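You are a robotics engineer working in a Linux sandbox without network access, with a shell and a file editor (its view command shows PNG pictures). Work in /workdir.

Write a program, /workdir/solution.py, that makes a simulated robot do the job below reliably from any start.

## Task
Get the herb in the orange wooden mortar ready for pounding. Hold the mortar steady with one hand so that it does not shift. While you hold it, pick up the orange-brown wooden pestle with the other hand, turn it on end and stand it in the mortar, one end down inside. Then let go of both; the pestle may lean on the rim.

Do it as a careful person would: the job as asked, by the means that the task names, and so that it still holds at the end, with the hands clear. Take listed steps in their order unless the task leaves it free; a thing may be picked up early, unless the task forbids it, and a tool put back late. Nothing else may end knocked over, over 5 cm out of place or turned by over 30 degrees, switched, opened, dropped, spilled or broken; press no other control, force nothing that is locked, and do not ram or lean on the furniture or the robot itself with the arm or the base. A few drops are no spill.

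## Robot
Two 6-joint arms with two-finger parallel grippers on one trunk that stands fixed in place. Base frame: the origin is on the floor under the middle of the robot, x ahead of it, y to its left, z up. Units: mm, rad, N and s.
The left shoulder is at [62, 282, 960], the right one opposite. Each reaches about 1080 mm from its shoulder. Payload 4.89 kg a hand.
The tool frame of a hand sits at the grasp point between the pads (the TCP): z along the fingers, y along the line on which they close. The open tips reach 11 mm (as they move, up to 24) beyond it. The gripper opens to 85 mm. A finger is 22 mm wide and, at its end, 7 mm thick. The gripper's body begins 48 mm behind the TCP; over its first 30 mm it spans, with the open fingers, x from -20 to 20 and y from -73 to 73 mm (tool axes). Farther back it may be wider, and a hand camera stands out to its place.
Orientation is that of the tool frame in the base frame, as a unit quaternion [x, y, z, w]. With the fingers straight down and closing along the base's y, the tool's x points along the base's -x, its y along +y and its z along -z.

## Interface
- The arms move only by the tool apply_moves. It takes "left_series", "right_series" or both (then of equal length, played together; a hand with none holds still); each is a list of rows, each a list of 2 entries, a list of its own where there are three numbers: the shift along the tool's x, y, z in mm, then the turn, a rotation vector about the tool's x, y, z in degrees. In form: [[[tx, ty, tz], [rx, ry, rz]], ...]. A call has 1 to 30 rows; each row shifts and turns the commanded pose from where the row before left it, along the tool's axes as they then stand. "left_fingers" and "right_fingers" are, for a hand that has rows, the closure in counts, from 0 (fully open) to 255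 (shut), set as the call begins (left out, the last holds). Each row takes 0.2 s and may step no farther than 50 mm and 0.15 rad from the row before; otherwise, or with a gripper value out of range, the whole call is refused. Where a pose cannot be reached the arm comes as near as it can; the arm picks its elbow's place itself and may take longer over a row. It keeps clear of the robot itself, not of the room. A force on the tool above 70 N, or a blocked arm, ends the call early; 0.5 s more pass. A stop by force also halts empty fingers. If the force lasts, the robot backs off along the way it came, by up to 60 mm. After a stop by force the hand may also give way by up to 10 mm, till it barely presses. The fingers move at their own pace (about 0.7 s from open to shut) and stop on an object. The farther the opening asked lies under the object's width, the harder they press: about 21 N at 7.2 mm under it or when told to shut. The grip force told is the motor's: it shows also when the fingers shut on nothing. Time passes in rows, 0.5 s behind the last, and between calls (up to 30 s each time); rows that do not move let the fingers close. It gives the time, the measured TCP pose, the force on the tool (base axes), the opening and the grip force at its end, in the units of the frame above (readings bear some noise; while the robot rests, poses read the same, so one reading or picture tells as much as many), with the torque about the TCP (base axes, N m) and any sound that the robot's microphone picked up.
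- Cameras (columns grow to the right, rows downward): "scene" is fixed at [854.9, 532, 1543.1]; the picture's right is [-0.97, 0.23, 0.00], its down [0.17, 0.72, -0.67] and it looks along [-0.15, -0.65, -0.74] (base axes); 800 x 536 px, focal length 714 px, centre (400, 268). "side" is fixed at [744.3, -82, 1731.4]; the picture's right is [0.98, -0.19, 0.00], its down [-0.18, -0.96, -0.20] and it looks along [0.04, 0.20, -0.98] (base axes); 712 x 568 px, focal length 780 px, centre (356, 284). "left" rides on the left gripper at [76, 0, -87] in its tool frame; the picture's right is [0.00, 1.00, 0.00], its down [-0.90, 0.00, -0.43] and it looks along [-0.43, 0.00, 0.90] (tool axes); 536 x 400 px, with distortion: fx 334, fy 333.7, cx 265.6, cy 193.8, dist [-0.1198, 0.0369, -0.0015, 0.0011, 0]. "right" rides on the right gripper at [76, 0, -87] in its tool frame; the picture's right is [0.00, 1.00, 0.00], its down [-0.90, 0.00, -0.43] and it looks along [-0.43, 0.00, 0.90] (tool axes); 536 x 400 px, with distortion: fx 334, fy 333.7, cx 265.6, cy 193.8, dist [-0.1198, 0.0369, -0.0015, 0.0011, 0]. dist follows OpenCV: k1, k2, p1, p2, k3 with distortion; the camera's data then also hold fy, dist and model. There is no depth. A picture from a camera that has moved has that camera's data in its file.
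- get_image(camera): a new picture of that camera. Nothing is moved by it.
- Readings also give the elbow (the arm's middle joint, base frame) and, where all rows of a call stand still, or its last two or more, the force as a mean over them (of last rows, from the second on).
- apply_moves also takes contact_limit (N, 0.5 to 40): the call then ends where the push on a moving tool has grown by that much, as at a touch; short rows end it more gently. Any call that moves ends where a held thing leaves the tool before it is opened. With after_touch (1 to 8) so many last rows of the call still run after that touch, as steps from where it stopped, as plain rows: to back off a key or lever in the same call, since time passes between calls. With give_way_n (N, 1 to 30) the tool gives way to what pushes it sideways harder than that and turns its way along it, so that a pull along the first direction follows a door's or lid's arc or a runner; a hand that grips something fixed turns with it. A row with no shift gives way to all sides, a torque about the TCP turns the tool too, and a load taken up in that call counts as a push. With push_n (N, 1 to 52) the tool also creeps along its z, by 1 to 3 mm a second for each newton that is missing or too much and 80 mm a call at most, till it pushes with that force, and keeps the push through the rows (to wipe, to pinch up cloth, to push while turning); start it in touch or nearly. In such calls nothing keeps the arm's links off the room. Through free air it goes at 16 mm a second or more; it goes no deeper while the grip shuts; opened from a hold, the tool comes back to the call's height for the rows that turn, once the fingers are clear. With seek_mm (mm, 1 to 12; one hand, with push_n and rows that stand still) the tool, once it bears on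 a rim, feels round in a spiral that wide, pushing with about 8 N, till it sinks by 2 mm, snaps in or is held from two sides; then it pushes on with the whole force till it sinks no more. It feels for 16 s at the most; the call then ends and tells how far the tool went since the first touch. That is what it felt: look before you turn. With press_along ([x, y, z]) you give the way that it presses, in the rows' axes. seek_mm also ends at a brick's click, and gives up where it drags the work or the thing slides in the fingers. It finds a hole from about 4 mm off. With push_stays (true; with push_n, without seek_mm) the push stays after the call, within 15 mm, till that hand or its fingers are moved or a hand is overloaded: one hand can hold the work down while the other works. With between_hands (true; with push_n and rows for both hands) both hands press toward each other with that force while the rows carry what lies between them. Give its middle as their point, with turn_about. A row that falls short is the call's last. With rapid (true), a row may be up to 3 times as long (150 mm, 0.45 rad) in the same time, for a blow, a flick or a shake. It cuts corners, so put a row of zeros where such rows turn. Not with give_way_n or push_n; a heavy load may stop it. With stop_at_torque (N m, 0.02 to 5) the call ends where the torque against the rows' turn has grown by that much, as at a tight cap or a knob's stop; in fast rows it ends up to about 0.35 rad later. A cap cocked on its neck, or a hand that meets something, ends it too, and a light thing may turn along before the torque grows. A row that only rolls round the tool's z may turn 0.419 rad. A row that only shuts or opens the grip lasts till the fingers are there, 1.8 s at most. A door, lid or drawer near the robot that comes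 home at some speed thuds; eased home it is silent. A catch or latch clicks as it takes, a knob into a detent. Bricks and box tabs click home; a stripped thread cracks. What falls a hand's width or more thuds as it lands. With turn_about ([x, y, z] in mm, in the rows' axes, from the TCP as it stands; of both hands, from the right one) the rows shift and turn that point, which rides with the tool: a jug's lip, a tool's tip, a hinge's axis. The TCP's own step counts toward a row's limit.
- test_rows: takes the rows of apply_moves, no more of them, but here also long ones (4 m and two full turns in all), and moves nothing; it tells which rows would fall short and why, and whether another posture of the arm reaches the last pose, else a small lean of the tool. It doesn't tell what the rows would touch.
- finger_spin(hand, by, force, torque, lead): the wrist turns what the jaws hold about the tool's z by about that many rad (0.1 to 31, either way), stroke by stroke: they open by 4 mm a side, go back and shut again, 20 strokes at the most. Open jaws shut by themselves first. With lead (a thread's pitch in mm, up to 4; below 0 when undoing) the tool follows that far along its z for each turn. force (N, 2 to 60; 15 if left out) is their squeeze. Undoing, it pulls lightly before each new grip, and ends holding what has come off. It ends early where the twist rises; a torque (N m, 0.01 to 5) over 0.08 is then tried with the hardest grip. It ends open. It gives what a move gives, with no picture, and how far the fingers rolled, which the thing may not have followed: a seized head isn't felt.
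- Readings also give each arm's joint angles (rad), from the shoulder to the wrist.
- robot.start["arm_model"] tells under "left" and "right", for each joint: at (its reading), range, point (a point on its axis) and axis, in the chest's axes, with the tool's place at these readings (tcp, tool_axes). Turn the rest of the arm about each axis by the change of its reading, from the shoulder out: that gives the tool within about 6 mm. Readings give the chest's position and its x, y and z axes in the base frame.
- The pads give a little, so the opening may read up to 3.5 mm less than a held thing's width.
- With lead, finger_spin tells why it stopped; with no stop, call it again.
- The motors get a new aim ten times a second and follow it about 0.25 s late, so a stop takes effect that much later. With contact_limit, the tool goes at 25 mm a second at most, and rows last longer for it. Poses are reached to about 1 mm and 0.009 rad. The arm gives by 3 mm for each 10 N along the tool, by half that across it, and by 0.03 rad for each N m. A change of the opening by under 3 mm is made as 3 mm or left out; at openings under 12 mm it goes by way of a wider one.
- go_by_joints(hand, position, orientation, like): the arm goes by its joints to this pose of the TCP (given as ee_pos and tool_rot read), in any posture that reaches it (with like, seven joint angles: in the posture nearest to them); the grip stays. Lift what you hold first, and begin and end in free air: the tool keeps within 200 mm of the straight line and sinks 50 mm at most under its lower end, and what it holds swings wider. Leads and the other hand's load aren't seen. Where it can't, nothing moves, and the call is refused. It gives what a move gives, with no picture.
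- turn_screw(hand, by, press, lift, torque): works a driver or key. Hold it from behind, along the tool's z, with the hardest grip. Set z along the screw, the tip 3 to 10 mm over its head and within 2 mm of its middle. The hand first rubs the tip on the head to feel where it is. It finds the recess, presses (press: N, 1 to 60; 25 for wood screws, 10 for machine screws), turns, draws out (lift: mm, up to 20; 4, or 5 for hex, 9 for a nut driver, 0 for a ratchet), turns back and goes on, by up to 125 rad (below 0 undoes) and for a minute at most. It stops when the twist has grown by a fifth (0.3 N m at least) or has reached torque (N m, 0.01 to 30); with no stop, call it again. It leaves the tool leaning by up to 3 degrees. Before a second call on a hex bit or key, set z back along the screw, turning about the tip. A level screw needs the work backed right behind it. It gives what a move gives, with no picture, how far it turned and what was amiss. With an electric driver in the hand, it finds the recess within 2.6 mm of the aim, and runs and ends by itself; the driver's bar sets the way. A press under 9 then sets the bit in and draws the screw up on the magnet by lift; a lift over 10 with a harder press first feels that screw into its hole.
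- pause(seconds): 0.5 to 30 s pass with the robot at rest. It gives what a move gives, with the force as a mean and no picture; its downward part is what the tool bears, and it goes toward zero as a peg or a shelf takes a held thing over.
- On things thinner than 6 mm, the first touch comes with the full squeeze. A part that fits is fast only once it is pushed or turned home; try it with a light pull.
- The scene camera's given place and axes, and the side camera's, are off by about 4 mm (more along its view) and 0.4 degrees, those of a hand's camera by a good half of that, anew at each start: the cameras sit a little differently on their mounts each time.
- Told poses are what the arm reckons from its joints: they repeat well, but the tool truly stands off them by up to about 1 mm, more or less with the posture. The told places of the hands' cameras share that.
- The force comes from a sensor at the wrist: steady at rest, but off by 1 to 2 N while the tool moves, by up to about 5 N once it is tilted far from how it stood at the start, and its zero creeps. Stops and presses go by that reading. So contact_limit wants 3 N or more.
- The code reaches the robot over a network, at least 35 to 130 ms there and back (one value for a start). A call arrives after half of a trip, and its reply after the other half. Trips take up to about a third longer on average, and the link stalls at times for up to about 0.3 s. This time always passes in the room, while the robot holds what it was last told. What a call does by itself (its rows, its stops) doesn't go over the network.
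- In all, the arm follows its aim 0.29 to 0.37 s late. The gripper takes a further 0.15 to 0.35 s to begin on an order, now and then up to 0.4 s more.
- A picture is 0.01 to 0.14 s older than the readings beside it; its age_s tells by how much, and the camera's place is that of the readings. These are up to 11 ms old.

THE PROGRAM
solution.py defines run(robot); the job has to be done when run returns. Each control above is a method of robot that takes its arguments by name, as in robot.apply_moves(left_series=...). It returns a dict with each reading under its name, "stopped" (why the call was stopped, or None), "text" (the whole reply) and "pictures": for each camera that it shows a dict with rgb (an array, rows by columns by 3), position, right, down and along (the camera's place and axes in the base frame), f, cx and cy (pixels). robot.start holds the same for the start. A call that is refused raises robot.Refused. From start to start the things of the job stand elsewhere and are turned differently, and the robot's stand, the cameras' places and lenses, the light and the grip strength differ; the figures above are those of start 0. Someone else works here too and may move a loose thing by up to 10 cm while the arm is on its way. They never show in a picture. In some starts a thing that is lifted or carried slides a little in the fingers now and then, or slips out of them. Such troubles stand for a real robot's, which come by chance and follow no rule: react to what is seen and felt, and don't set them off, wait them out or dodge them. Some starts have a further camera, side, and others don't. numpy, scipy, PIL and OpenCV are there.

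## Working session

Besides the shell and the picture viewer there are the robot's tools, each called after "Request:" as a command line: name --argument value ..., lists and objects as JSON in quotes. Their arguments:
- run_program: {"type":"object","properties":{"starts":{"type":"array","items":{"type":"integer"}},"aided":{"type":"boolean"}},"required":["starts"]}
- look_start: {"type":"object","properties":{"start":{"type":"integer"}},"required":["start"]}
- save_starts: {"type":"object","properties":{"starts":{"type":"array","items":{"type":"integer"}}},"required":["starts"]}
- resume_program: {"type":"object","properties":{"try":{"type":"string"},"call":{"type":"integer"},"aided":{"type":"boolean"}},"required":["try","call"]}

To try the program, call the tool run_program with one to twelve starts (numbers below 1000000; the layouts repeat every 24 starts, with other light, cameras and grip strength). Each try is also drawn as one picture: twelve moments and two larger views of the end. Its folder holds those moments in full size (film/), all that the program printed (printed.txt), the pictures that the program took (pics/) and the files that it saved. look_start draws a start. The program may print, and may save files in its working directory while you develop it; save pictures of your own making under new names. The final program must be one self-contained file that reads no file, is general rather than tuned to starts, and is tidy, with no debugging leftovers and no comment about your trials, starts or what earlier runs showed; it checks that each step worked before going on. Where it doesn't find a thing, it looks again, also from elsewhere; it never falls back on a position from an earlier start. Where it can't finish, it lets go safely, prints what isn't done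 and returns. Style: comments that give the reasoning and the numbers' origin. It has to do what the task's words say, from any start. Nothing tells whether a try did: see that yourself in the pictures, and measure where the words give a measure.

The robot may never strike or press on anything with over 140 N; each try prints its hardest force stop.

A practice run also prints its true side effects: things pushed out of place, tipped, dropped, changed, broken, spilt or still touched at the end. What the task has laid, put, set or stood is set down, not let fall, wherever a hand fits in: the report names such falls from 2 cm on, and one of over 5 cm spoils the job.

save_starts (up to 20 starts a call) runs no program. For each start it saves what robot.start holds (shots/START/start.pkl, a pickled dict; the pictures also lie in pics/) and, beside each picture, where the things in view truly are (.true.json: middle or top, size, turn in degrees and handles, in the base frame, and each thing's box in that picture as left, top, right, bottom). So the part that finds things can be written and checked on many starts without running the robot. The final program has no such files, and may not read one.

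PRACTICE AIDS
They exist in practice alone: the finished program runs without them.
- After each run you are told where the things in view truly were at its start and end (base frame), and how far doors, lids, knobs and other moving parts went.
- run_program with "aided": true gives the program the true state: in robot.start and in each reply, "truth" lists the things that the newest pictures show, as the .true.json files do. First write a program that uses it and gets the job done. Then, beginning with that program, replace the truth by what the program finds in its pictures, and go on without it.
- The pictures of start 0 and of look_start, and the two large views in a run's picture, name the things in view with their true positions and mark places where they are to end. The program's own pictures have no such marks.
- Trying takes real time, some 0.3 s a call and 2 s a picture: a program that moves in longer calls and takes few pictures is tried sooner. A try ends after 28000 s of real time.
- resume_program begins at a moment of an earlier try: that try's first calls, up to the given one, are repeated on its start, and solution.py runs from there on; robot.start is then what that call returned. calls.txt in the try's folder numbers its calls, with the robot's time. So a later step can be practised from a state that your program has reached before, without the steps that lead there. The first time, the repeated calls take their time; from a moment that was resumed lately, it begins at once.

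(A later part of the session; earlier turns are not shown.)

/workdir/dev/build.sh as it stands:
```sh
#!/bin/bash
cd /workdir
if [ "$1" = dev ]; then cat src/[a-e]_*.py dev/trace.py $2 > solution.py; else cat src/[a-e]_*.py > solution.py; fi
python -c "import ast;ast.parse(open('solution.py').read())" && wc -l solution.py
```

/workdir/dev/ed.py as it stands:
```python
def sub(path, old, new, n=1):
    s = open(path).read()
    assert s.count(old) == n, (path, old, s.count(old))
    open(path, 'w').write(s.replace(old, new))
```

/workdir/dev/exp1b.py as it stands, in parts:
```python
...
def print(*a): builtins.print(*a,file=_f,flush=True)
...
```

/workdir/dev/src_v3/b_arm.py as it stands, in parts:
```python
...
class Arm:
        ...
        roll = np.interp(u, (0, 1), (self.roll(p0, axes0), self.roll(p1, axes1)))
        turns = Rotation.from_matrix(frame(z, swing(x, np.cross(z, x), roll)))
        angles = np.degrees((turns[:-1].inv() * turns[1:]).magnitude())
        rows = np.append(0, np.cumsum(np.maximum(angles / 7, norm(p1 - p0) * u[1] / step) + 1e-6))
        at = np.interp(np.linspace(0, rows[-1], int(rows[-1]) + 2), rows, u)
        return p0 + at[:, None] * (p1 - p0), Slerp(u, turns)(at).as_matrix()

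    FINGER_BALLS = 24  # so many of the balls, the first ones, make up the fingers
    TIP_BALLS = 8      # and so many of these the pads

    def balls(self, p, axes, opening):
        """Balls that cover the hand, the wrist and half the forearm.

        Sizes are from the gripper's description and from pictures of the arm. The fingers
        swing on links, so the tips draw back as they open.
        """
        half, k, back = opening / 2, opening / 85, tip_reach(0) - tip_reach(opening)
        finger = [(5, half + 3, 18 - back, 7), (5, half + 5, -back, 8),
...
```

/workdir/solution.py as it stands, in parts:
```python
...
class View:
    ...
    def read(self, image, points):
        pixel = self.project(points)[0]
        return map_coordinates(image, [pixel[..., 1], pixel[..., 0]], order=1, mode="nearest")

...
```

```bash
cd /workdir && python - <<'E'
exec(open('dev/ed.py').read())
sub('src/b_arm.py', """    TIP_BALLS = 8      # and so many of these the pads
""", "")
E
dev/build.sh && cp solution.py dev/solution_v4.py; md5sum solution.py; grep -n -B2 -A3 "FINGER_BALLS =" solution.py; python -c "
import runpy; print('run' in runpy.run_path('solution.py'))"
```

```text
1107 solution.py
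813d5d3926bbec0c3cd0ccd8459611ef  solution.py
184-        return p0 + at[:, None] * (p1 - p0), Slerp(u, turns)(at).as_matrix()
185-
186:    FINGER_BALLS = 24  # so many of the balls, the first ones, make up the fingers
187-
188-    def balls(self, p, axes, opening):
189-        """Balls that cover the hand, the wrist and half the forearm.
True
```

Request:
run_program --starts '[112,113,114,115,116,117,118,119,120,121,122,123]'

```text
start 112: the program ran to its end; ended at 80 s after 41 calls; force stops 0; side effects: none; picture: runs/021_start112/film.png
truly, at the start (base frame, mm): wooden mortar middle [946.0, -124.0, 805.0], turned -90.0 degrees; wooden pestle middle [963.0, 77.0, 766.0], turned 16.0 degrees; mortar top [946.0, -124.0, 776.0], turned -90.0 degrees
truly, at the end (base frame, mm): wooden mortar middle [947.0, -124.0, 805.0], turned -92.0 degrees; wooden pestle middle [965.0, -94.0, 872.0], turned -123.0 degrees; mortar top [947.0, -124.0, 776.0], turned -92.0 degrees; sealer power key middle [1018.0, -202.0, 770.0], slid to -0.0 (shut 0.0, open 2.0); heat sealer middle [1048.0, -181.0, 760.0], turned 24.0 degrees; sealer jaw middle [1056.0, -150.0, 760.0], turned to 14.7 degrees (shut 15.0, open 0.0); sealed sachet middle [1065.0, 215.0, 796.0], turned -94.0 degrees; sealed sachet middle [1064.0, 219.0, 797.0], turned -94.0 degrees; sealed sachet middle [1066.0, 223.0, 796.0], turned -94.0 degrees; scale tare key middle [1047.0, -101.0, 762.0], slid to -0.0 (shut 0.0, open 1.0); sealed sachet middle [1066.0, 227.0, 797.0], turned -94.0 degrees; sealed sachet middle [1063.0, 237.0, 797.0], turned -94.0 degrees; sealed sachet middle [1066.0, 232.0, 797.0], turned -94.0 degrees; scale power key middle [1042.0, -65.0, 762.0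], slid to -0.0 (shut 0.0, open 1.0); sealed sachet middle [1064.0, 241.0, 796.0], turned -94.0 degrees; sealed sachet middle [1063.0, 245.0, 797.0], turned -94.0 degrees
truly, parts that move: scale tare key slides from 0 (shut) to 1 (open) mm: -0 at the start, -0 to -0 on the way, -0 at the end; sealer jaw turns from 15 (shut) to 0 (open) degrees: 14.7 at the start, 14.7 to 14.7 on the way, 14.7 at the end; scale power key slides from 0 (shut) to 1 (open) mm: -0 at the start, -0 to -0 on the way, -0 at the end; sealer power key slides from 0 (shut) to 2 (open) mm: -0 at the start, -0 to -0 on the way, -0 at the end
Done: the pestle stands in the mortar and both hands are clear.

start 113: the program ran to its end; ended at 79 s after 41 calls; force stops 0; side effects: none; picture: runs/021_start113/film.png
truly, at the start (base frame, mm): wooden mortar middle [946.0, -124.0, 805.0], turned -90.0 degrees; wooden pestle middle [963.0, 77.0, 766.0], turned 16.0 degrees; mortar top [946.0, -124.0, 776.0], turned -90.0 degrees; sealer plug middle [675.0, -229.0, 654.0], turned 0.0 degrees; spare plastic liner sheet middle [915.0, 471.0, 749.0], its own corners [[805.0, 556.0, 749.0], [805.0, 386.0, 749.0], [1025.0, 386.0, 750.0], [1025.0, 556.0, 749.0]], 100% lying open
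truly, at the end (base frame, mm): wooden mortar middle [946.0, -125.0, 805.0], turned -90.0 degrees; wooden pestle middle [934.0, -93.0, 871.0], turned -75.0 degrees; mortar top [946.0, -125.0, 776.0], turned -90.0 degrees; sealer power key middle [1018.0, -202.0, 770.0], slid to -0.0 (shut 0.0, open 2.0); sealed sachet middle [1065.0, 215.0, 796.0], turned -94.0 degrees; sealed sachet middle [1064.0, 219.0, 797.0], turned -94.0 degrees; sealed sachet middle [1066.0, 223.0, 796.0], turned -94.0 degrees; heat sealer middle [1048.0, -181.0, 760.0], turned 24.0 degrees; sealed sachet middle [1066.0, 227.0, 797.0], turned -94.0 degrees; sealed sachet middle [1063.0, 237.0, 797.0], turned -94.0 degrees; sealed sachet middle [1066.0, 232.0, 797.0], turned -94.0 degrees; sealed sachet middle [1064.0, 241.0, 796.0], turned -94.0 degrees; sealed sachet middle [1063.0, 245.0, 797.0], turned -94.0 degrees; sealer jaw middle [1056.0, -150.0, 760.0], turned to 14.7 degrees (shut 15.0, open 0.0); sealed sachet middle [1063.0, 249.0, 796.0], turned -94.0 degrees; sealed sachet middle [1065.0, 254.0, 797.0], turned -94.0 degrees
truly, parts that move: sealer jaw turns from 15 (shut) to 0 (open) degrees: 14.7 at the start, 14.7 to 14.7 on the way, 14.7 at the end; sealer power key slides from 0 (shut) to 2 (open) mm: -0 at the start, -0 to -0 on the way, -0 at the end; scale tare key slides from 0 (shut) to 1 (open) mm: -0 at the start, -0 to -0 on the way, -0 at the end; scale power key slides from 0 (shut) to 1 (open) mm: -0 at the start, -0 to -0 on the way, -0 at the end
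The pestle's end is seen 13 mm off; the hand allows for it.
Done: the pestle stands in the mortar and both hands are clear.

start 114: the program ran to its end; ended at 82 s after 41 calls; force stops 0; side effects: none; picture: runs/021_start114/film.png
truly, at the start (base frame, mm): wooden mortar middle [946.0, -124.0, 805.0], turned -90.0 degrees; wooden pestle middle [963.0, 77.0, 766.0], turned 16.0 degrees; mortar top [946.0, -124.0, 776.0], turned -90.0 degrees; sealer plug middle [675.0, -229.0, 654.0], turned 0.0 degrees
truly, at the end (base frame, mm): wooden mortar middle [947.0, -124.0, 805.0], turned -91.0 degrees; wooden pestle middle [964.0, -94.0, 872.0], turned -123.0 degrees; mortar top [947.0, -124.0, 776.0], turned -91.0 degrees; sealer power key middle [1018.0, -202.0, 770.0], slid to -0.0 (shut 0.0, open 2.0); heat sealer middle [1048.0, -181.0, 760.0], turned 24.0 degrees; sealer jaw middle [1056.0, -150.0, 760.0], turned to 14.7 degrees (shut 15.0, open 0.0); sealed sachet middle [1065.0, 215.0, 796.0], turned -94.0 degrees; sealed sachet middle [1064.0, 219.0, 797.0], turned -94.0 degrees; sealed sachet middle [1066.0, 223.0, 796.0], turned -94.0 degrees; sealed sachet middle [1066.0, 227.0, 797.0], turned -94.0 degrees; scale tare key middle [1047.0, -101.0, 762.0], slid to -0.0 (shut 0.0, open 1.0); sealed sachet middle [1063.0, 237.0, 797.0], turned -94.0 degrees; sealed sachet middle [1066.0, 232.0, 797.0], turned -94.0 degrees; scale power key middle [1042.0, -65.0, 762.0], slid to -0.0 (shut 0.0, open 1.0); sealed sachet middle [1064.0, 241.0, 796.0], turned -94.0 degrees; sealed sachet middle [1063.0, 245.0, 797.0], turned -94.0 degrees
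truly, parts that move: scale tare key slides from 0 (shut) to 1 (open) mm: -0 at the start, -0 to -0 on the way, -0 at the end; sealer jaw turns from 15 (shut) to 0 (open) degrees: 14.7 at the start, 14.7 to 14.7 on the way, 14.7 at the end; scale power key slides from 0 (shut) to 1 (open) mm: -0 at the start, -0 to -0 on the way, -0 at the end; sealer power key slides from 0 (shut) to 2 (open) mm: -0 at the start, -0 to -0 on the way, -0 at the end
Done: the pestle stands in the mortar and both hands are clear.

start 115: the program ran to its end; ended at 80 s after 41 calls; force stops 0; side effects: none; picture: runs/021_start115/film.png
truly, at the start (base frame, mm): wooden mortar middle [946.0, -124.0, 805.0], turned -90.0 degrees; wooden pestle middle [963.0, 77.0, 766.0], turned 16.0 degrees; mortar top [946.0, -124.0, 776.0], turned -90.0 degrees; sealer plug middle [675.0, -229.0, 654.0], turned 0.0 degrees
truly, at the end (base frame, mm): wooden mortar middle [948.0, -122.0, 805.0], turned -93.0 degrees; wooden pestle middle [965.0, -93.0, 872.0], turned -123.0 degrees; mortar top [948.0, -122.0, 776.0], turned -93.0 degrees; sealer power key middle [1018.0, -202.0, 770.0], slid to -0.0 (shut 0.0, open 2.0); heat sealer middle [1048.0, -181.0, 760.0], turned 24.0 degrees; sealer jaw middle [1056.0, -150.0, 760.0], turned to 14.7 degrees (shut 15.0, open 0.0); sealed sachet middle [1065.0, 215.0, 796.0], turned -94.0 degrees; sealed sachet middle [1064.0, 219.0, 797.0], turned -94.0 degrees; scale tare key middle [1047.0, -101.0, 762.0], slid to -0.0 (shut 0.0, open 1.0); sealed sachet middle [1066.0, 223.0, 796.0], turned -94.0 degrees; sealed sachet middle [1066.0, 227.0, 797.0], turned -94.0 degrees; sealed sachet middle [1063.0, 237.0, 797.0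], turned -94.0 degrees; sealed sachet middle [1066.0, 232.0, 797.0], turned -94.0 degrees; sealed sachet middle [1064.0, 241.0, 796.0], turned -94.0 degrees; scale power key middle [1042.0, -65.0, 762.0], slid to -0.0 (shut 0.0, open 1.0); sealed sachet middle [1063.0, 245.0, 797.0], turned -94.0 degrees
truly, parts that move: sealer power key slides from 0 (shut) to 2 (open) mm: -0 at the start, -0 to -0 on the way, -0 at the end; scale tare key slides from 0 (shut) to 1 (open) mm: -0 at the start, -0 to -0 on the way, -0 at the end; sealer jaw turns from 15 (shut) to 0 (open) degrees: 14.7 at the start, 14.7 to 14.7 on the way, 14.7 at the end; scale power key slides from 0 (shut) to 1 (open) mm: -0 at the start, -0 to -0 on the way, -0 at the end
Done: the pestle stands in the mortar and both hands are clear.

start 116: the program ran to its end; ended at 79 s after 41 calls; force stops 0; side effects: none; picture: runs/021_start116/film.png
truly, at the start (base frame, mm): wooden mortar middle [946.0, -124.0, 805.0], turned -90.0 degrees; wooden pestle middle [963.0, 77.0, 766.0], turned 16.0 degrees; mortar top [946.0, -124.0, 776.0], turned -90.0 degrees; sealer plug middle [675.0, -229.0, 654.0], turned 0.0 degrees
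truly, at the end (base frame, mm): wooden mortar middle [945.0, -124.0, 805.0], turned -90.0 degrees; wooden pestle middle [963.0, -95.0, 872.0], turned -121.0 degrees; mortar top [945.0, -124.0, 776.0], turned -90.0 degrees; sealer power key middle [1018.0, -202.0, 770.0], slid to -0.0 (shut 0.0, open 2.0); heat sealer middle [1048.0, -181.0, 760.0], turned 24.0 degrees; sealer jaw middle [1056.0, -150.0, 760.0], turned to 14.7 degrees (shut 15.0, open 0.0); sealed sachet middle [1065.0, 215.0, 796.0], turned -94.0 degrees; sealed sachet middle [1064.0, 219.0, 797.0], turned -94.0 degrees; sealed sachet middle [1066.0, 223.0, 796.0], turned -94.0 degrees; sealed sachet middle [1066.0, 227.0, 797.0], turned -94.0 degrees; scale tare key middle [1047.0, -101.0, 762.0], slid to -0.0 (shut 0.0, open 1.0); sealed sachet middle [1063.0, 237.0, 797.0], turned -94.0 degrees; sealed sachet middle [1066.0, 232.0, 797.0], turned -94.0 degrees; scale power key middle [1042.0, -65.0, 762.0], slid to -0.0 (shut 0.0, open 1.0); sealed sachet middle [1064.0, 241.0, 796.0], turned -94.0 degrees; sealed sachet middle [1063.0, 245.0, 797.0], turned -94.0 degrees
truly, parts that move: scale tare key slides from 0 (shut) to 1 (open) mm: -0 at the start, -0 to -0 on the way, -0 at the end; sealer jaw turns from 15 (shut) to 0 (open) degrees: 14.7 at the start, 14.7 to 14.7 on the way, 14.7 at the end; scale power key slides from 0 (shut) to 1 (open) mm: -0 at the start, -0 to -0 on the way, -0 at the end; sealer power key slides from 0 (shut) to 2 (open) mm: -0 at the start, -0 to -0 on the way, -0 at the end
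Done: the pestle stands in the mortar and both hands are clear.

start 117: the program ran to its end; ended at 81 s after 41 calls; force stops 0; side effects: none; picture: runs/021_start117/film.png
truly, at the start (base frame, mm): wooden mortar middle [946.0, -124.0, 805.0], turned -90.0 degrees; wooden pestle middle [963.0, 77.0, 766.0], turned 16.0 degrees; mortar top [946.0, -124.0, 776.0], turned -90.0 degrees; sealer plug middle [675.0, -229.0, 654.0], turned 0.0 degrees
truly, at the end (base frame, mm): wooden mortar middle [946.0, -123.0, 805.0], turned -90.0 degrees; wooden pestle middle [963.0, -94.0, 872.0], turned -123.0 degrees; mortar top [946.0, -123.0, 776.0], turned -90.0 degrees; sealer power key middle [1018.0, -202.0, 770.0], slid to -0.0 (shut 0.0, open 2.0); heat sealer middle [1048.0, -181.0, 760.0], turned 24.0 degrees; sealer jaw middle [1056.0, -150.0, 760.0], turned to 14.7 degrees (shut 15.0, open 0.0); sealed sachet middle [1065.0, 215.0, 796.0], turned -94.0 degrees; sealed sachet middle [1064.0, 219.0, 797.0], turned -94.0 degrees; sealed sachet middle [1066.0, 223.0, 796.0], turned -94.0 degrees; sealed sachet middle [1066.0, 227.0, 797.0], turned -94.0 degrees; scale tare key middle [1047.0, -101.0, 762.0], slid to -0.0 (shut 0.0, open 1.0); sealed sachet middle [1063.0, 237.0, 797.0], turned -94.0 degrees; sealed sachet middle [1066.0, 232.0, 797.0], turned -94.0 degrees; sealed sachet middle [1064.0, 241.0, 796.0], turned -94.0 degrees; scale power key middle [1042.0, -65.0, 762.0], slid to -0.0 (shut 0.0, open 1.0); sealed sachet middle [1063.0, 245.0, 797.0], turned -94.0 degrees
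truly, parts that move: sealer power key slides from 0 (shut) to 2 (open) mm: -0 at the start, -0 to -0 on the way, -0 at the end; scale tare key slides from 0 (shut) to 1 (open) mm: -0 at the start, -0 to -0 on the way, -0 at the end; sealer jaw turns from 15 (shut) to 0 (open) degrees: 14.7 at the start, 14.7 to 14.7 on the way, 14.7 at the end; scale power key slides from 0 (shut) to 1 (open) mm: -0 at the start, -0 to -0 on the way, -0 at the end
Done: the pestle stands in the mortar and both hands are clear.

start 118: the program ran to its end; ended at 82 s after 41 calls; force stops 0; side effects: none; picture: runs/021_start118/film.png
truly, at the start (base frame, mm): wooden mortar middle [946.0, -124.0, 805.0], turned -90.0 degrees; wooden pestle middle [963.0, 77.0, 766.0], turned 16.0 degrees; mortar top [946.0, -124.0, 776.0], turned -90.0 degrees; sealer plug middle [675.0, -229.0, 654.0], turned 0.0 degrees
truly, at the end (base frame, mm): wooden mortar middle [946.0, -124.0, 805.0], turned -90.0 degrees; wooden pestle middle [963.0, -95.0, 872.0], turned -123.0 degrees; mortar top [946.0, -124.0, 776.0], turned -90.0 degrees; sealer power key middle [1018.0, -202.0, 770.0], slid to -0.0 (shut 0.0, open 2.0); heat sealer middle [1048.0, -181.0, 760.0], turned 24.0 degrees; sealer jaw middle [1056.0, -150.0, 760.0], turned to 14.7 degrees (shut 15.0, open 0.0); sealed sachet middle [1065.0, 215.0, 796.0], turned -94.0 degrees; sealed sachet middle [1064.0, 219.0, 797.0], turned -94.0 degrees; sealed sachet middle [1066.0, 223.0, 796.0], turned -94.0 degrees; scale tare key middle [1047.0, -101.0, 762.0], slid to -0.0 (shut 0.0, open 1.0); sealed sachet middle [1066.0, 227.0, 797.0], turned -94.0 degrees; sealed sachet middle [1063.0, 237.0, 797.0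], turned -94.0 degrees; sealed sachet middle [1066.0, 232.0, 797.0], turned -94.0 degrees; scale power key middle [1042.0, -65.0, 762.0], slid to -0.0 (shut 0.0, open 1.0); sealed sachet middle [1064.0, 241.0, 796.0], turned -94.0 degrees; sealed sachet middle [1063.0, 245.0, 797.0], turned -94.0 degrees
truly, parts that move: scale tare key slides from 0 (shut) to 1 (open) mm: -0 at the start, -0 to -0 on the way, -0 at the end; sealer jaw turns from 15 (shut) to 0 (open) degrees: 14.7 at the start, 14.7 to 14.7 on the way, 14.7 at the end; scale power key slides from 0 (shut) to 1 (open) mm: -0 at the start, -0 to -0 on the way, -0 at the end; sealer power key slides from 0 (shut) to 2 (open) mm: -0 at the start, -0 to -0 on the way, -0 at the end
Done: the pestle stands in the mortar and both hands are clear.

start 119: the program ran to its end; ended at 82 s after 41 calls; force stops 0; side effects: none; picture: runs/021_start119/film.png
truly, at the start (base frame, mm): wooden mortar middle [946.0, -124.0, 805.0], turned -90.0 degrees; wooden pestle middle [963.0, 77.0, 766.0], turned 16.0 degrees; mortar top [946.0, -124.0, 776.0], turned -90.0 degrees; sealer plug middle [675.0, -229.0, 654.0], turned 0.0 degrees; sealer power key middle [1018.0, -202.0, 770.0], slid to -0.0 (shut 0.0, open 2.0)
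truly, at the end (base frame, mm): wooden mortar middle [947.0, -124.0, 805.0], turned -91.0 degrees; wooden pestle middle [963.0, -94.0, 872.0], turned -124.0 degrees; mortar top [947.0, -124.0, 776.0], turned -91.0 degrees; sealer power key middle [1018.0, -202.0, 770.0], slid to -0.0 (shut 0.0, open 2.0); heat sealer middle [1048.0, -181.0, 760.0], turned 24.0 degrees; sealer jaw middle [1056.0, -149.0, 760.0], turned to 14.7 degrees (shut 15.0, open 0.0); sealed sachet middle [1065.0, 215.0, 796.0], turned -94.0 degrees; sealed sachet middle [1064.0, 219.0, 797.0], turned -94.0 degrees; sealed sachet middle [1066.0, 223.0, 796.0], turned -94.0 degrees; scale tare key middle [1047.0, -101.0, 762.0], slid to -0.0 (shut 0.0, open 1.0); sealed sachet middle [1066.0, 227.0, 797.0], turned -94.0 degrees; sealed sachet middle [1063.0, 237.0, 797.0], turned -94.0 degrees; sealed sachet middle [1066.0, 232.0, 797.0], turned -94.0 degrees; scale power key middle [1042.0, -65.0, 762.0], slid to -0.0 (shut 0.0, open 1.0); sealed sachet middle [1064.0, 241.0, 796.0], turned -94.0 degrees; sealed sachet middle [1063.0, 246.0, 797.0], turned -94.0 degrees
truly, parts that move: sealer power key slides from 0 (shut) to 2 (open) mm: -0 at the start, -0 to -0 on the way, -0 at the end; scale tare key slides from 0 (shut) to 1 (open) mm: -0 at the start, -0 to -0 on the way, -0 at the end; sealer jaw turns from 15 (shut) to 0 (open) degrees: 14.7 at the start, 14.7 to 14.7 on the way, 14.7 at the end; scale power key slides from 0 (shut) to 1 (open) mm: -0 at the start, -0 to -0 on the way, -0 at the end
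Done: the pestle stands in the mortar and both hands are clear.

start 120: the program ran to its end; ended at 81 s after 41 calls; force stops 0; side effects: none; picture: runs/021_start120/film.png
truly, at the start (base frame, mm): wooden mortar middle [896.0, -74.0, 805.0], turned -90.0 degrees; wooden pestle middle [913.0, 127.0, 766.0], turned 16.0 degrees; mortar top [896.0, -74.0, 776.0], turned -90.0 degrees; sealer plug middle [625.0, -179.0, 654.0], turned 0.0 degrees
truly, at the end (base frame, mm): wooden mortar middle [894.0, -76.0, 805.0], turned -87.0 degrees; wooden pestle middle [911.0, -46.0, 872.0], turned -121.0 degrees; mortar top [894.0, -76.0, 776.0], turned -87.0 degrees; sealed sachet middle [1015.0, 265.0, 796.0], turned -94.0 degrees; sealed sachet middle [1014.0, 269.0, 797.0], turned -94.0 degrees; sealed sachet middle [1016.0, 273.0, 796.0], turned -94.0 degrees; sealed sachet middle [1016.0, 277.0, 797.0], turned -94.0 degrees; sealed sachet middle [1016.0, 282.0, 797.0], turned -94.0 degrees; sealed sachet middle [1013.0, 287.0, 797.0], turned -94.0 degrees; sealed sachet middle [1014.0, 291.0, 796.0], turned -94.0 degrees; sealed sachet middle [1013.0, 295.0, 797.0], turned -94.0 degrees; sealed sachet middle [1013.0, 299.0, 796.0], turned -94.0 degrees; sealed sachet middle [1015.0, 304.0, 797.0], turned -94.0 degrees; sealer power key middle [968.0, -152.0, 770.0], slid to -0.0 (shut 0.0, open 2.0); sealed sachet middle [1014.0, 308.0, 796.0], turned -94.0 degrees; sealed sachet middle [1015.0, 312.0, 797.0], turned -94.0 degrees
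truly, parts that move: scale tare key slides from 0 (shut) to 1 (open) mm: -0 at the start, -0 to -0 on the way, -0 at the end; sealer jaw turns from 15 (shut) to 0 (open) degrees: 14.7 at the start, 14.7 to 14.7 on the way, 14.7 at the end; scale power key slides from 0 (shut) to 1 (open) mm: -0 at the start, -0 to -0 on the way, -0 at the end; sealer power key slides from 0 (shut) to 2 (open) mm: -0 at the start, -0 to -0 on the way, -0 at the end
Done: the pestle stands in the mortar and both hands are clear.

start 121: the program ran to its end; ended at 79 s after 41 calls; force stops 0; side effects: none; picture: runs/021_start121/film.png
truly, at the start (base frame, mm): wooden mortar middle [896.0, -124.0, 805.0], turned -90.0 degrees; wooden pestle middle [913.0, 77.0, 766.0], turned 16.0 degrees; mortar top [896.0, -124.0, 776.0], turned -90.0 degrees; sealer plug middle [625.0, -229.0, 654.0], turned 0.0 degrees; spare plastic liner sheet middle [865.0, 471.0, 749.0], its own corners [[755.0, 556.0, 749.0], [755.0, 386.0, 749.0], [975.0, 387.0, 750.0], [975.0, 556.0, 749.0]], 100% lying open; sealed sachet middle [1013.0, 246.0, 797.0], turned -94.0 degrees; sealed sachet middle [1013.0, 237.0, 797.0], turned -94.0 degrees; sealed sachet middle [1013.0, 249.0, 796.0], turned -94.0 degrees; sealed sachet middle [1015.0, 262.0, 797.0], turned -94.0 degrees; sealed sachet middle [1014.0, 258.0, 796.0], turned -94.0 degrees; sealed sachet middle [1015.0, 254.0, 797.0], turned -94.0 degrees; sealed sachet middle [1016.0, 271.0, 797.0], turned -94.0 degrees; sealed sachet middle [1016.0, 266.0, 797.0], turned -94.0 degrees; sealed sachet middle [1014.0, 241.0, 796.0], turned -94.0 degrees; sealed sachet middle [1015.0, 275.0, 795.0], turned -94.0 degrees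; sealed sachet middle [1016.0, 280.0, 797.0], turned -94.0 degrees
truly, at the end (base frame, mm): wooden mortar middle [898.0, -124.0, 805.0], turned -92.0 degrees; wooden pestle middle [914.0, -94.0, 872.0], turned -122.0 degrees; mortar top [898.0, -124.0, 776.0], turned -92.0 degrees; sealed sachet middle [1015.0, 215.0, 796.0], turned -94.0 degrees; sealed sachet middle [1014.0, 219.0, 797.0], turned -94.0 degrees; sealed sachet middle [1016.0, 223.0, 796.0], turned -94.0 degrees; sealed sachet middle [1016.0, 227.0, 797.0], turned -94.0 degrees; sealer power key middle [968.0, -202.0, 770.0], slid to -0.0 (shut 0.0, open 2.0); sealed sachet middle [1016.0, 232.0, 797.0], turned -94.0 degrees; sealed sachet middle [1013.0, 237.0, 797.0], turned -94.0 degrees; sealed sachet middle [1014.0, 241.0, 796.0], turned -94.0 degrees; sealed sachet middle [1013.0, 246.0, 797.0], turned -94.0 degrees; sealed sachet middle [1013.0, 249.0, 796.0], turned -94.0 degrees; sealed sachet middle [1015.0, 254.0, 797.0], turned -94.0 degrees; sealed sachet middle [1014.0, 258.0, 796.0], turned -94.0 degrees; sealed sachet middle [1015.0, 262.0, 797.0], turned -94.0 degrees
truly, parts that move: scale tare key slides from 0 (shut) to 1 (open) mm: -0 at the start, -0 to -0 on the way, -0 at the end; sealer jaw turns from 15 (shut) to 0 (open) degrees: 14.7 at the start, 14.7 to 14.7 on the way, 14.7 at the end; scale power key slides from 0 (shut) to 1 (open) mm: -0 at the start, -0 to -0 on the way, -0 at the end; sealer power key slides from 0 (shut) to 2 (open) mm: -0 at the start, -0 to -0 on the way, -0 at the end
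Done: the pestle stands in the mortar and both hands are clear.

start 122: the program ran to its end; ended at 84 s after 41 calls; force stops 0; side effects: none; picture: runs/021_start122/film.png
truly, at the start (base frame, mm): wooden mortar middle [946.0, -124.0, 805.0], turned -90.0 degrees; wooden pestle middle [963.0, 77.0, 766.0], turned 16.0 degrees; mortar top [946.0, -124.0, 776.0], turned -90.0 degrees; sealer plug middle [675.0, -229.0, 654.0], turned 0.0 degrees
truly, at the end (base frame, mm): wooden mortar middle [947.0, -124.0, 805.0], turned -91.0 degrees; wooden pestle middle [964.0, -94.0, 872.0], turned -119.0 degrees; mortar top [947.0, -124.0, 776.0], turned -91.0 degrees; sealer power key middle [1018.0, -202.0, 770.0], slid to -0.0 (shut 0.0, open 2.0); heat sealer middle [1048.0, -181.0, 760.0], turned 24.0 degrees; sealer jaw middle [1056.0, -150.0, 760.0], turned to 14.7 degrees (shut 15.0, open 0.0); scale tare key middle [1047.0, -101.0, 762.0], slid to -0.0 (shut 0.0, open 1.0); scale power key middle [1042.0, -65.0, 762.0], slid to -0.0 (shut 0.0, open 1.0); pocket scale middle [1068.0, -80.0, 757.0], turned -83.0 degrees; sealed sachet middle [1064.0, 219.0, 797.0], turned -94.0 degrees; sealed sachet middle [1066.0, 223.0, 796.0], turned -94.0 degrees; sealed sachet middle [1066.0, 227.0, 797.0], turned -94.0 degrees; sealed sachet middle [1066.0, 232.0, 797.0], turned -94.0 degrees; sealed sachet middle [1063.0, 237.0, 797.0], turned -94.0 degrees; sealed sachet middle [1064.0, 241.0, 796.0], turned -94.0 degrees; sealed sachet middle [1063.0, 245.0, 797.0], turned -94.0 degrees
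truly, parts that move: scale tare key slides from 0 (shut) to 1 (open) mm: -0 at the start, -0 to -0 on the way, -0 at the end; sealer jaw turns from 15 (shut) to 0 (open) degrees: 14.7 at the start, 14.7 to 14.7 on the way, 14.7 at the end; scale power key slides from 0 (shut) to 1 (open) mm: -0 at the start, -0 to -0 on the way, -0 at the end; sealer power key slides from 0 (shut) to 2 (open) mm: -0 at the start, -0 to -0 on the way, -0 at the end
The pestle's end is seen 7 mm off; the hand allows for it.
Done: the pestle stands in the mortar and both hands are clear.

start 123: the program ran to its end; ended at 82 s after 43 calls; force stops 0; side effects: none; picture: runs/021_start123/film.png
truly, at the start (base frame, mm): wooden mortar middle [896.0, -74.0, 805.0], turned -90.0 degrees; wooden pestle middle [913.0, 127.0, 766.0], turned 16.0 degrees; mortar top [896.0, -74.0, 776.0], turned -90.0 degrees; sealer plug middle [625.0, -179.0, 654.0], turned 0.0 degrees; sealer power key middle [968.0, -152.0, 770.0], slid to -0.0 (shut 0.0, open 2.0); heat sealer middle [998.0, -131.0, 760.0], turned 24.0 degrees
truly, at the end (base frame, mm): wooden mortar middle [895.0, -74.0, 805.0], turned -89.0 degrees; wooden pestle middle [901.0, -40.0, 871.0], turned -95.0 degrees; mortar top [895.0, -74.0, 776.0], turned -89.0 degrees; sealer power key middle [968.0, -152.0, 770.0], slid to -0.0 (shut 0.0, open 2.0); sealed sachet middle [1015.0, 265.0, 796.0], turned -94.0 degrees; sealed sachet middle [1014.0, 269.0, 797.0], turned -94.0 degrees; heat sealer middle [998.0, -131.0, 760.0], turned 24.0 degrees; sealed sachet middle [1016.0, 273.0, 796.0], turned -94.0 degrees; sealed sachet middle [1016.0, 277.0, 797.0], turned -94.0 degrees; sealed sachet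 middle [1013.0, 287.0, 797.0], turned -94.0 degrees; sealed sachet middle [1016.0, 282.0, 797.0], turned -94.0 degrees; sealed sachet middle [1014.0, 291.0, 796.0], turned -94.0 degrees; sealed sachet middle [1013.0, 295.0, 797.0], turned -94.0 degrees; sealer jaw middle [1006.0, -100.0, 760.0], turned to 14.7 degrees (shut 15.0, open 0.0); sealed sachet middle [1013.0, 299.0, 796.0], turned -94.0 degrees; sealed sachet middle [1015.0, 304.0, 797.0], turned -94.0 degrees
truly, parts that move: sealer power key slides from 0 (shut) to 2 (open) mm: -0 at the start, -0 to -0 on the way, -0 at the end; scale tare key slides from 0 (shut) to 1 (open) mm: -0 at the start, -0 to -0 on the way, -0 at the end; sealer jaw turns from 15 (shut) to 0 (open) degrees: 14.7 at the start, 14.7 to 14.7 on the way, 14.7 at the end; scale power key slides from 0 (shut) to 1 (open) mm: -0 at the start, -0 to -0 on the way, -0 at the end
The pestle's end is seen 8 mm off; the hand allows for it.
The pestle's end is seen 8 mm off; the hand allows for it.
Done: the pestle stands in the mortar and both hands are clear.
```

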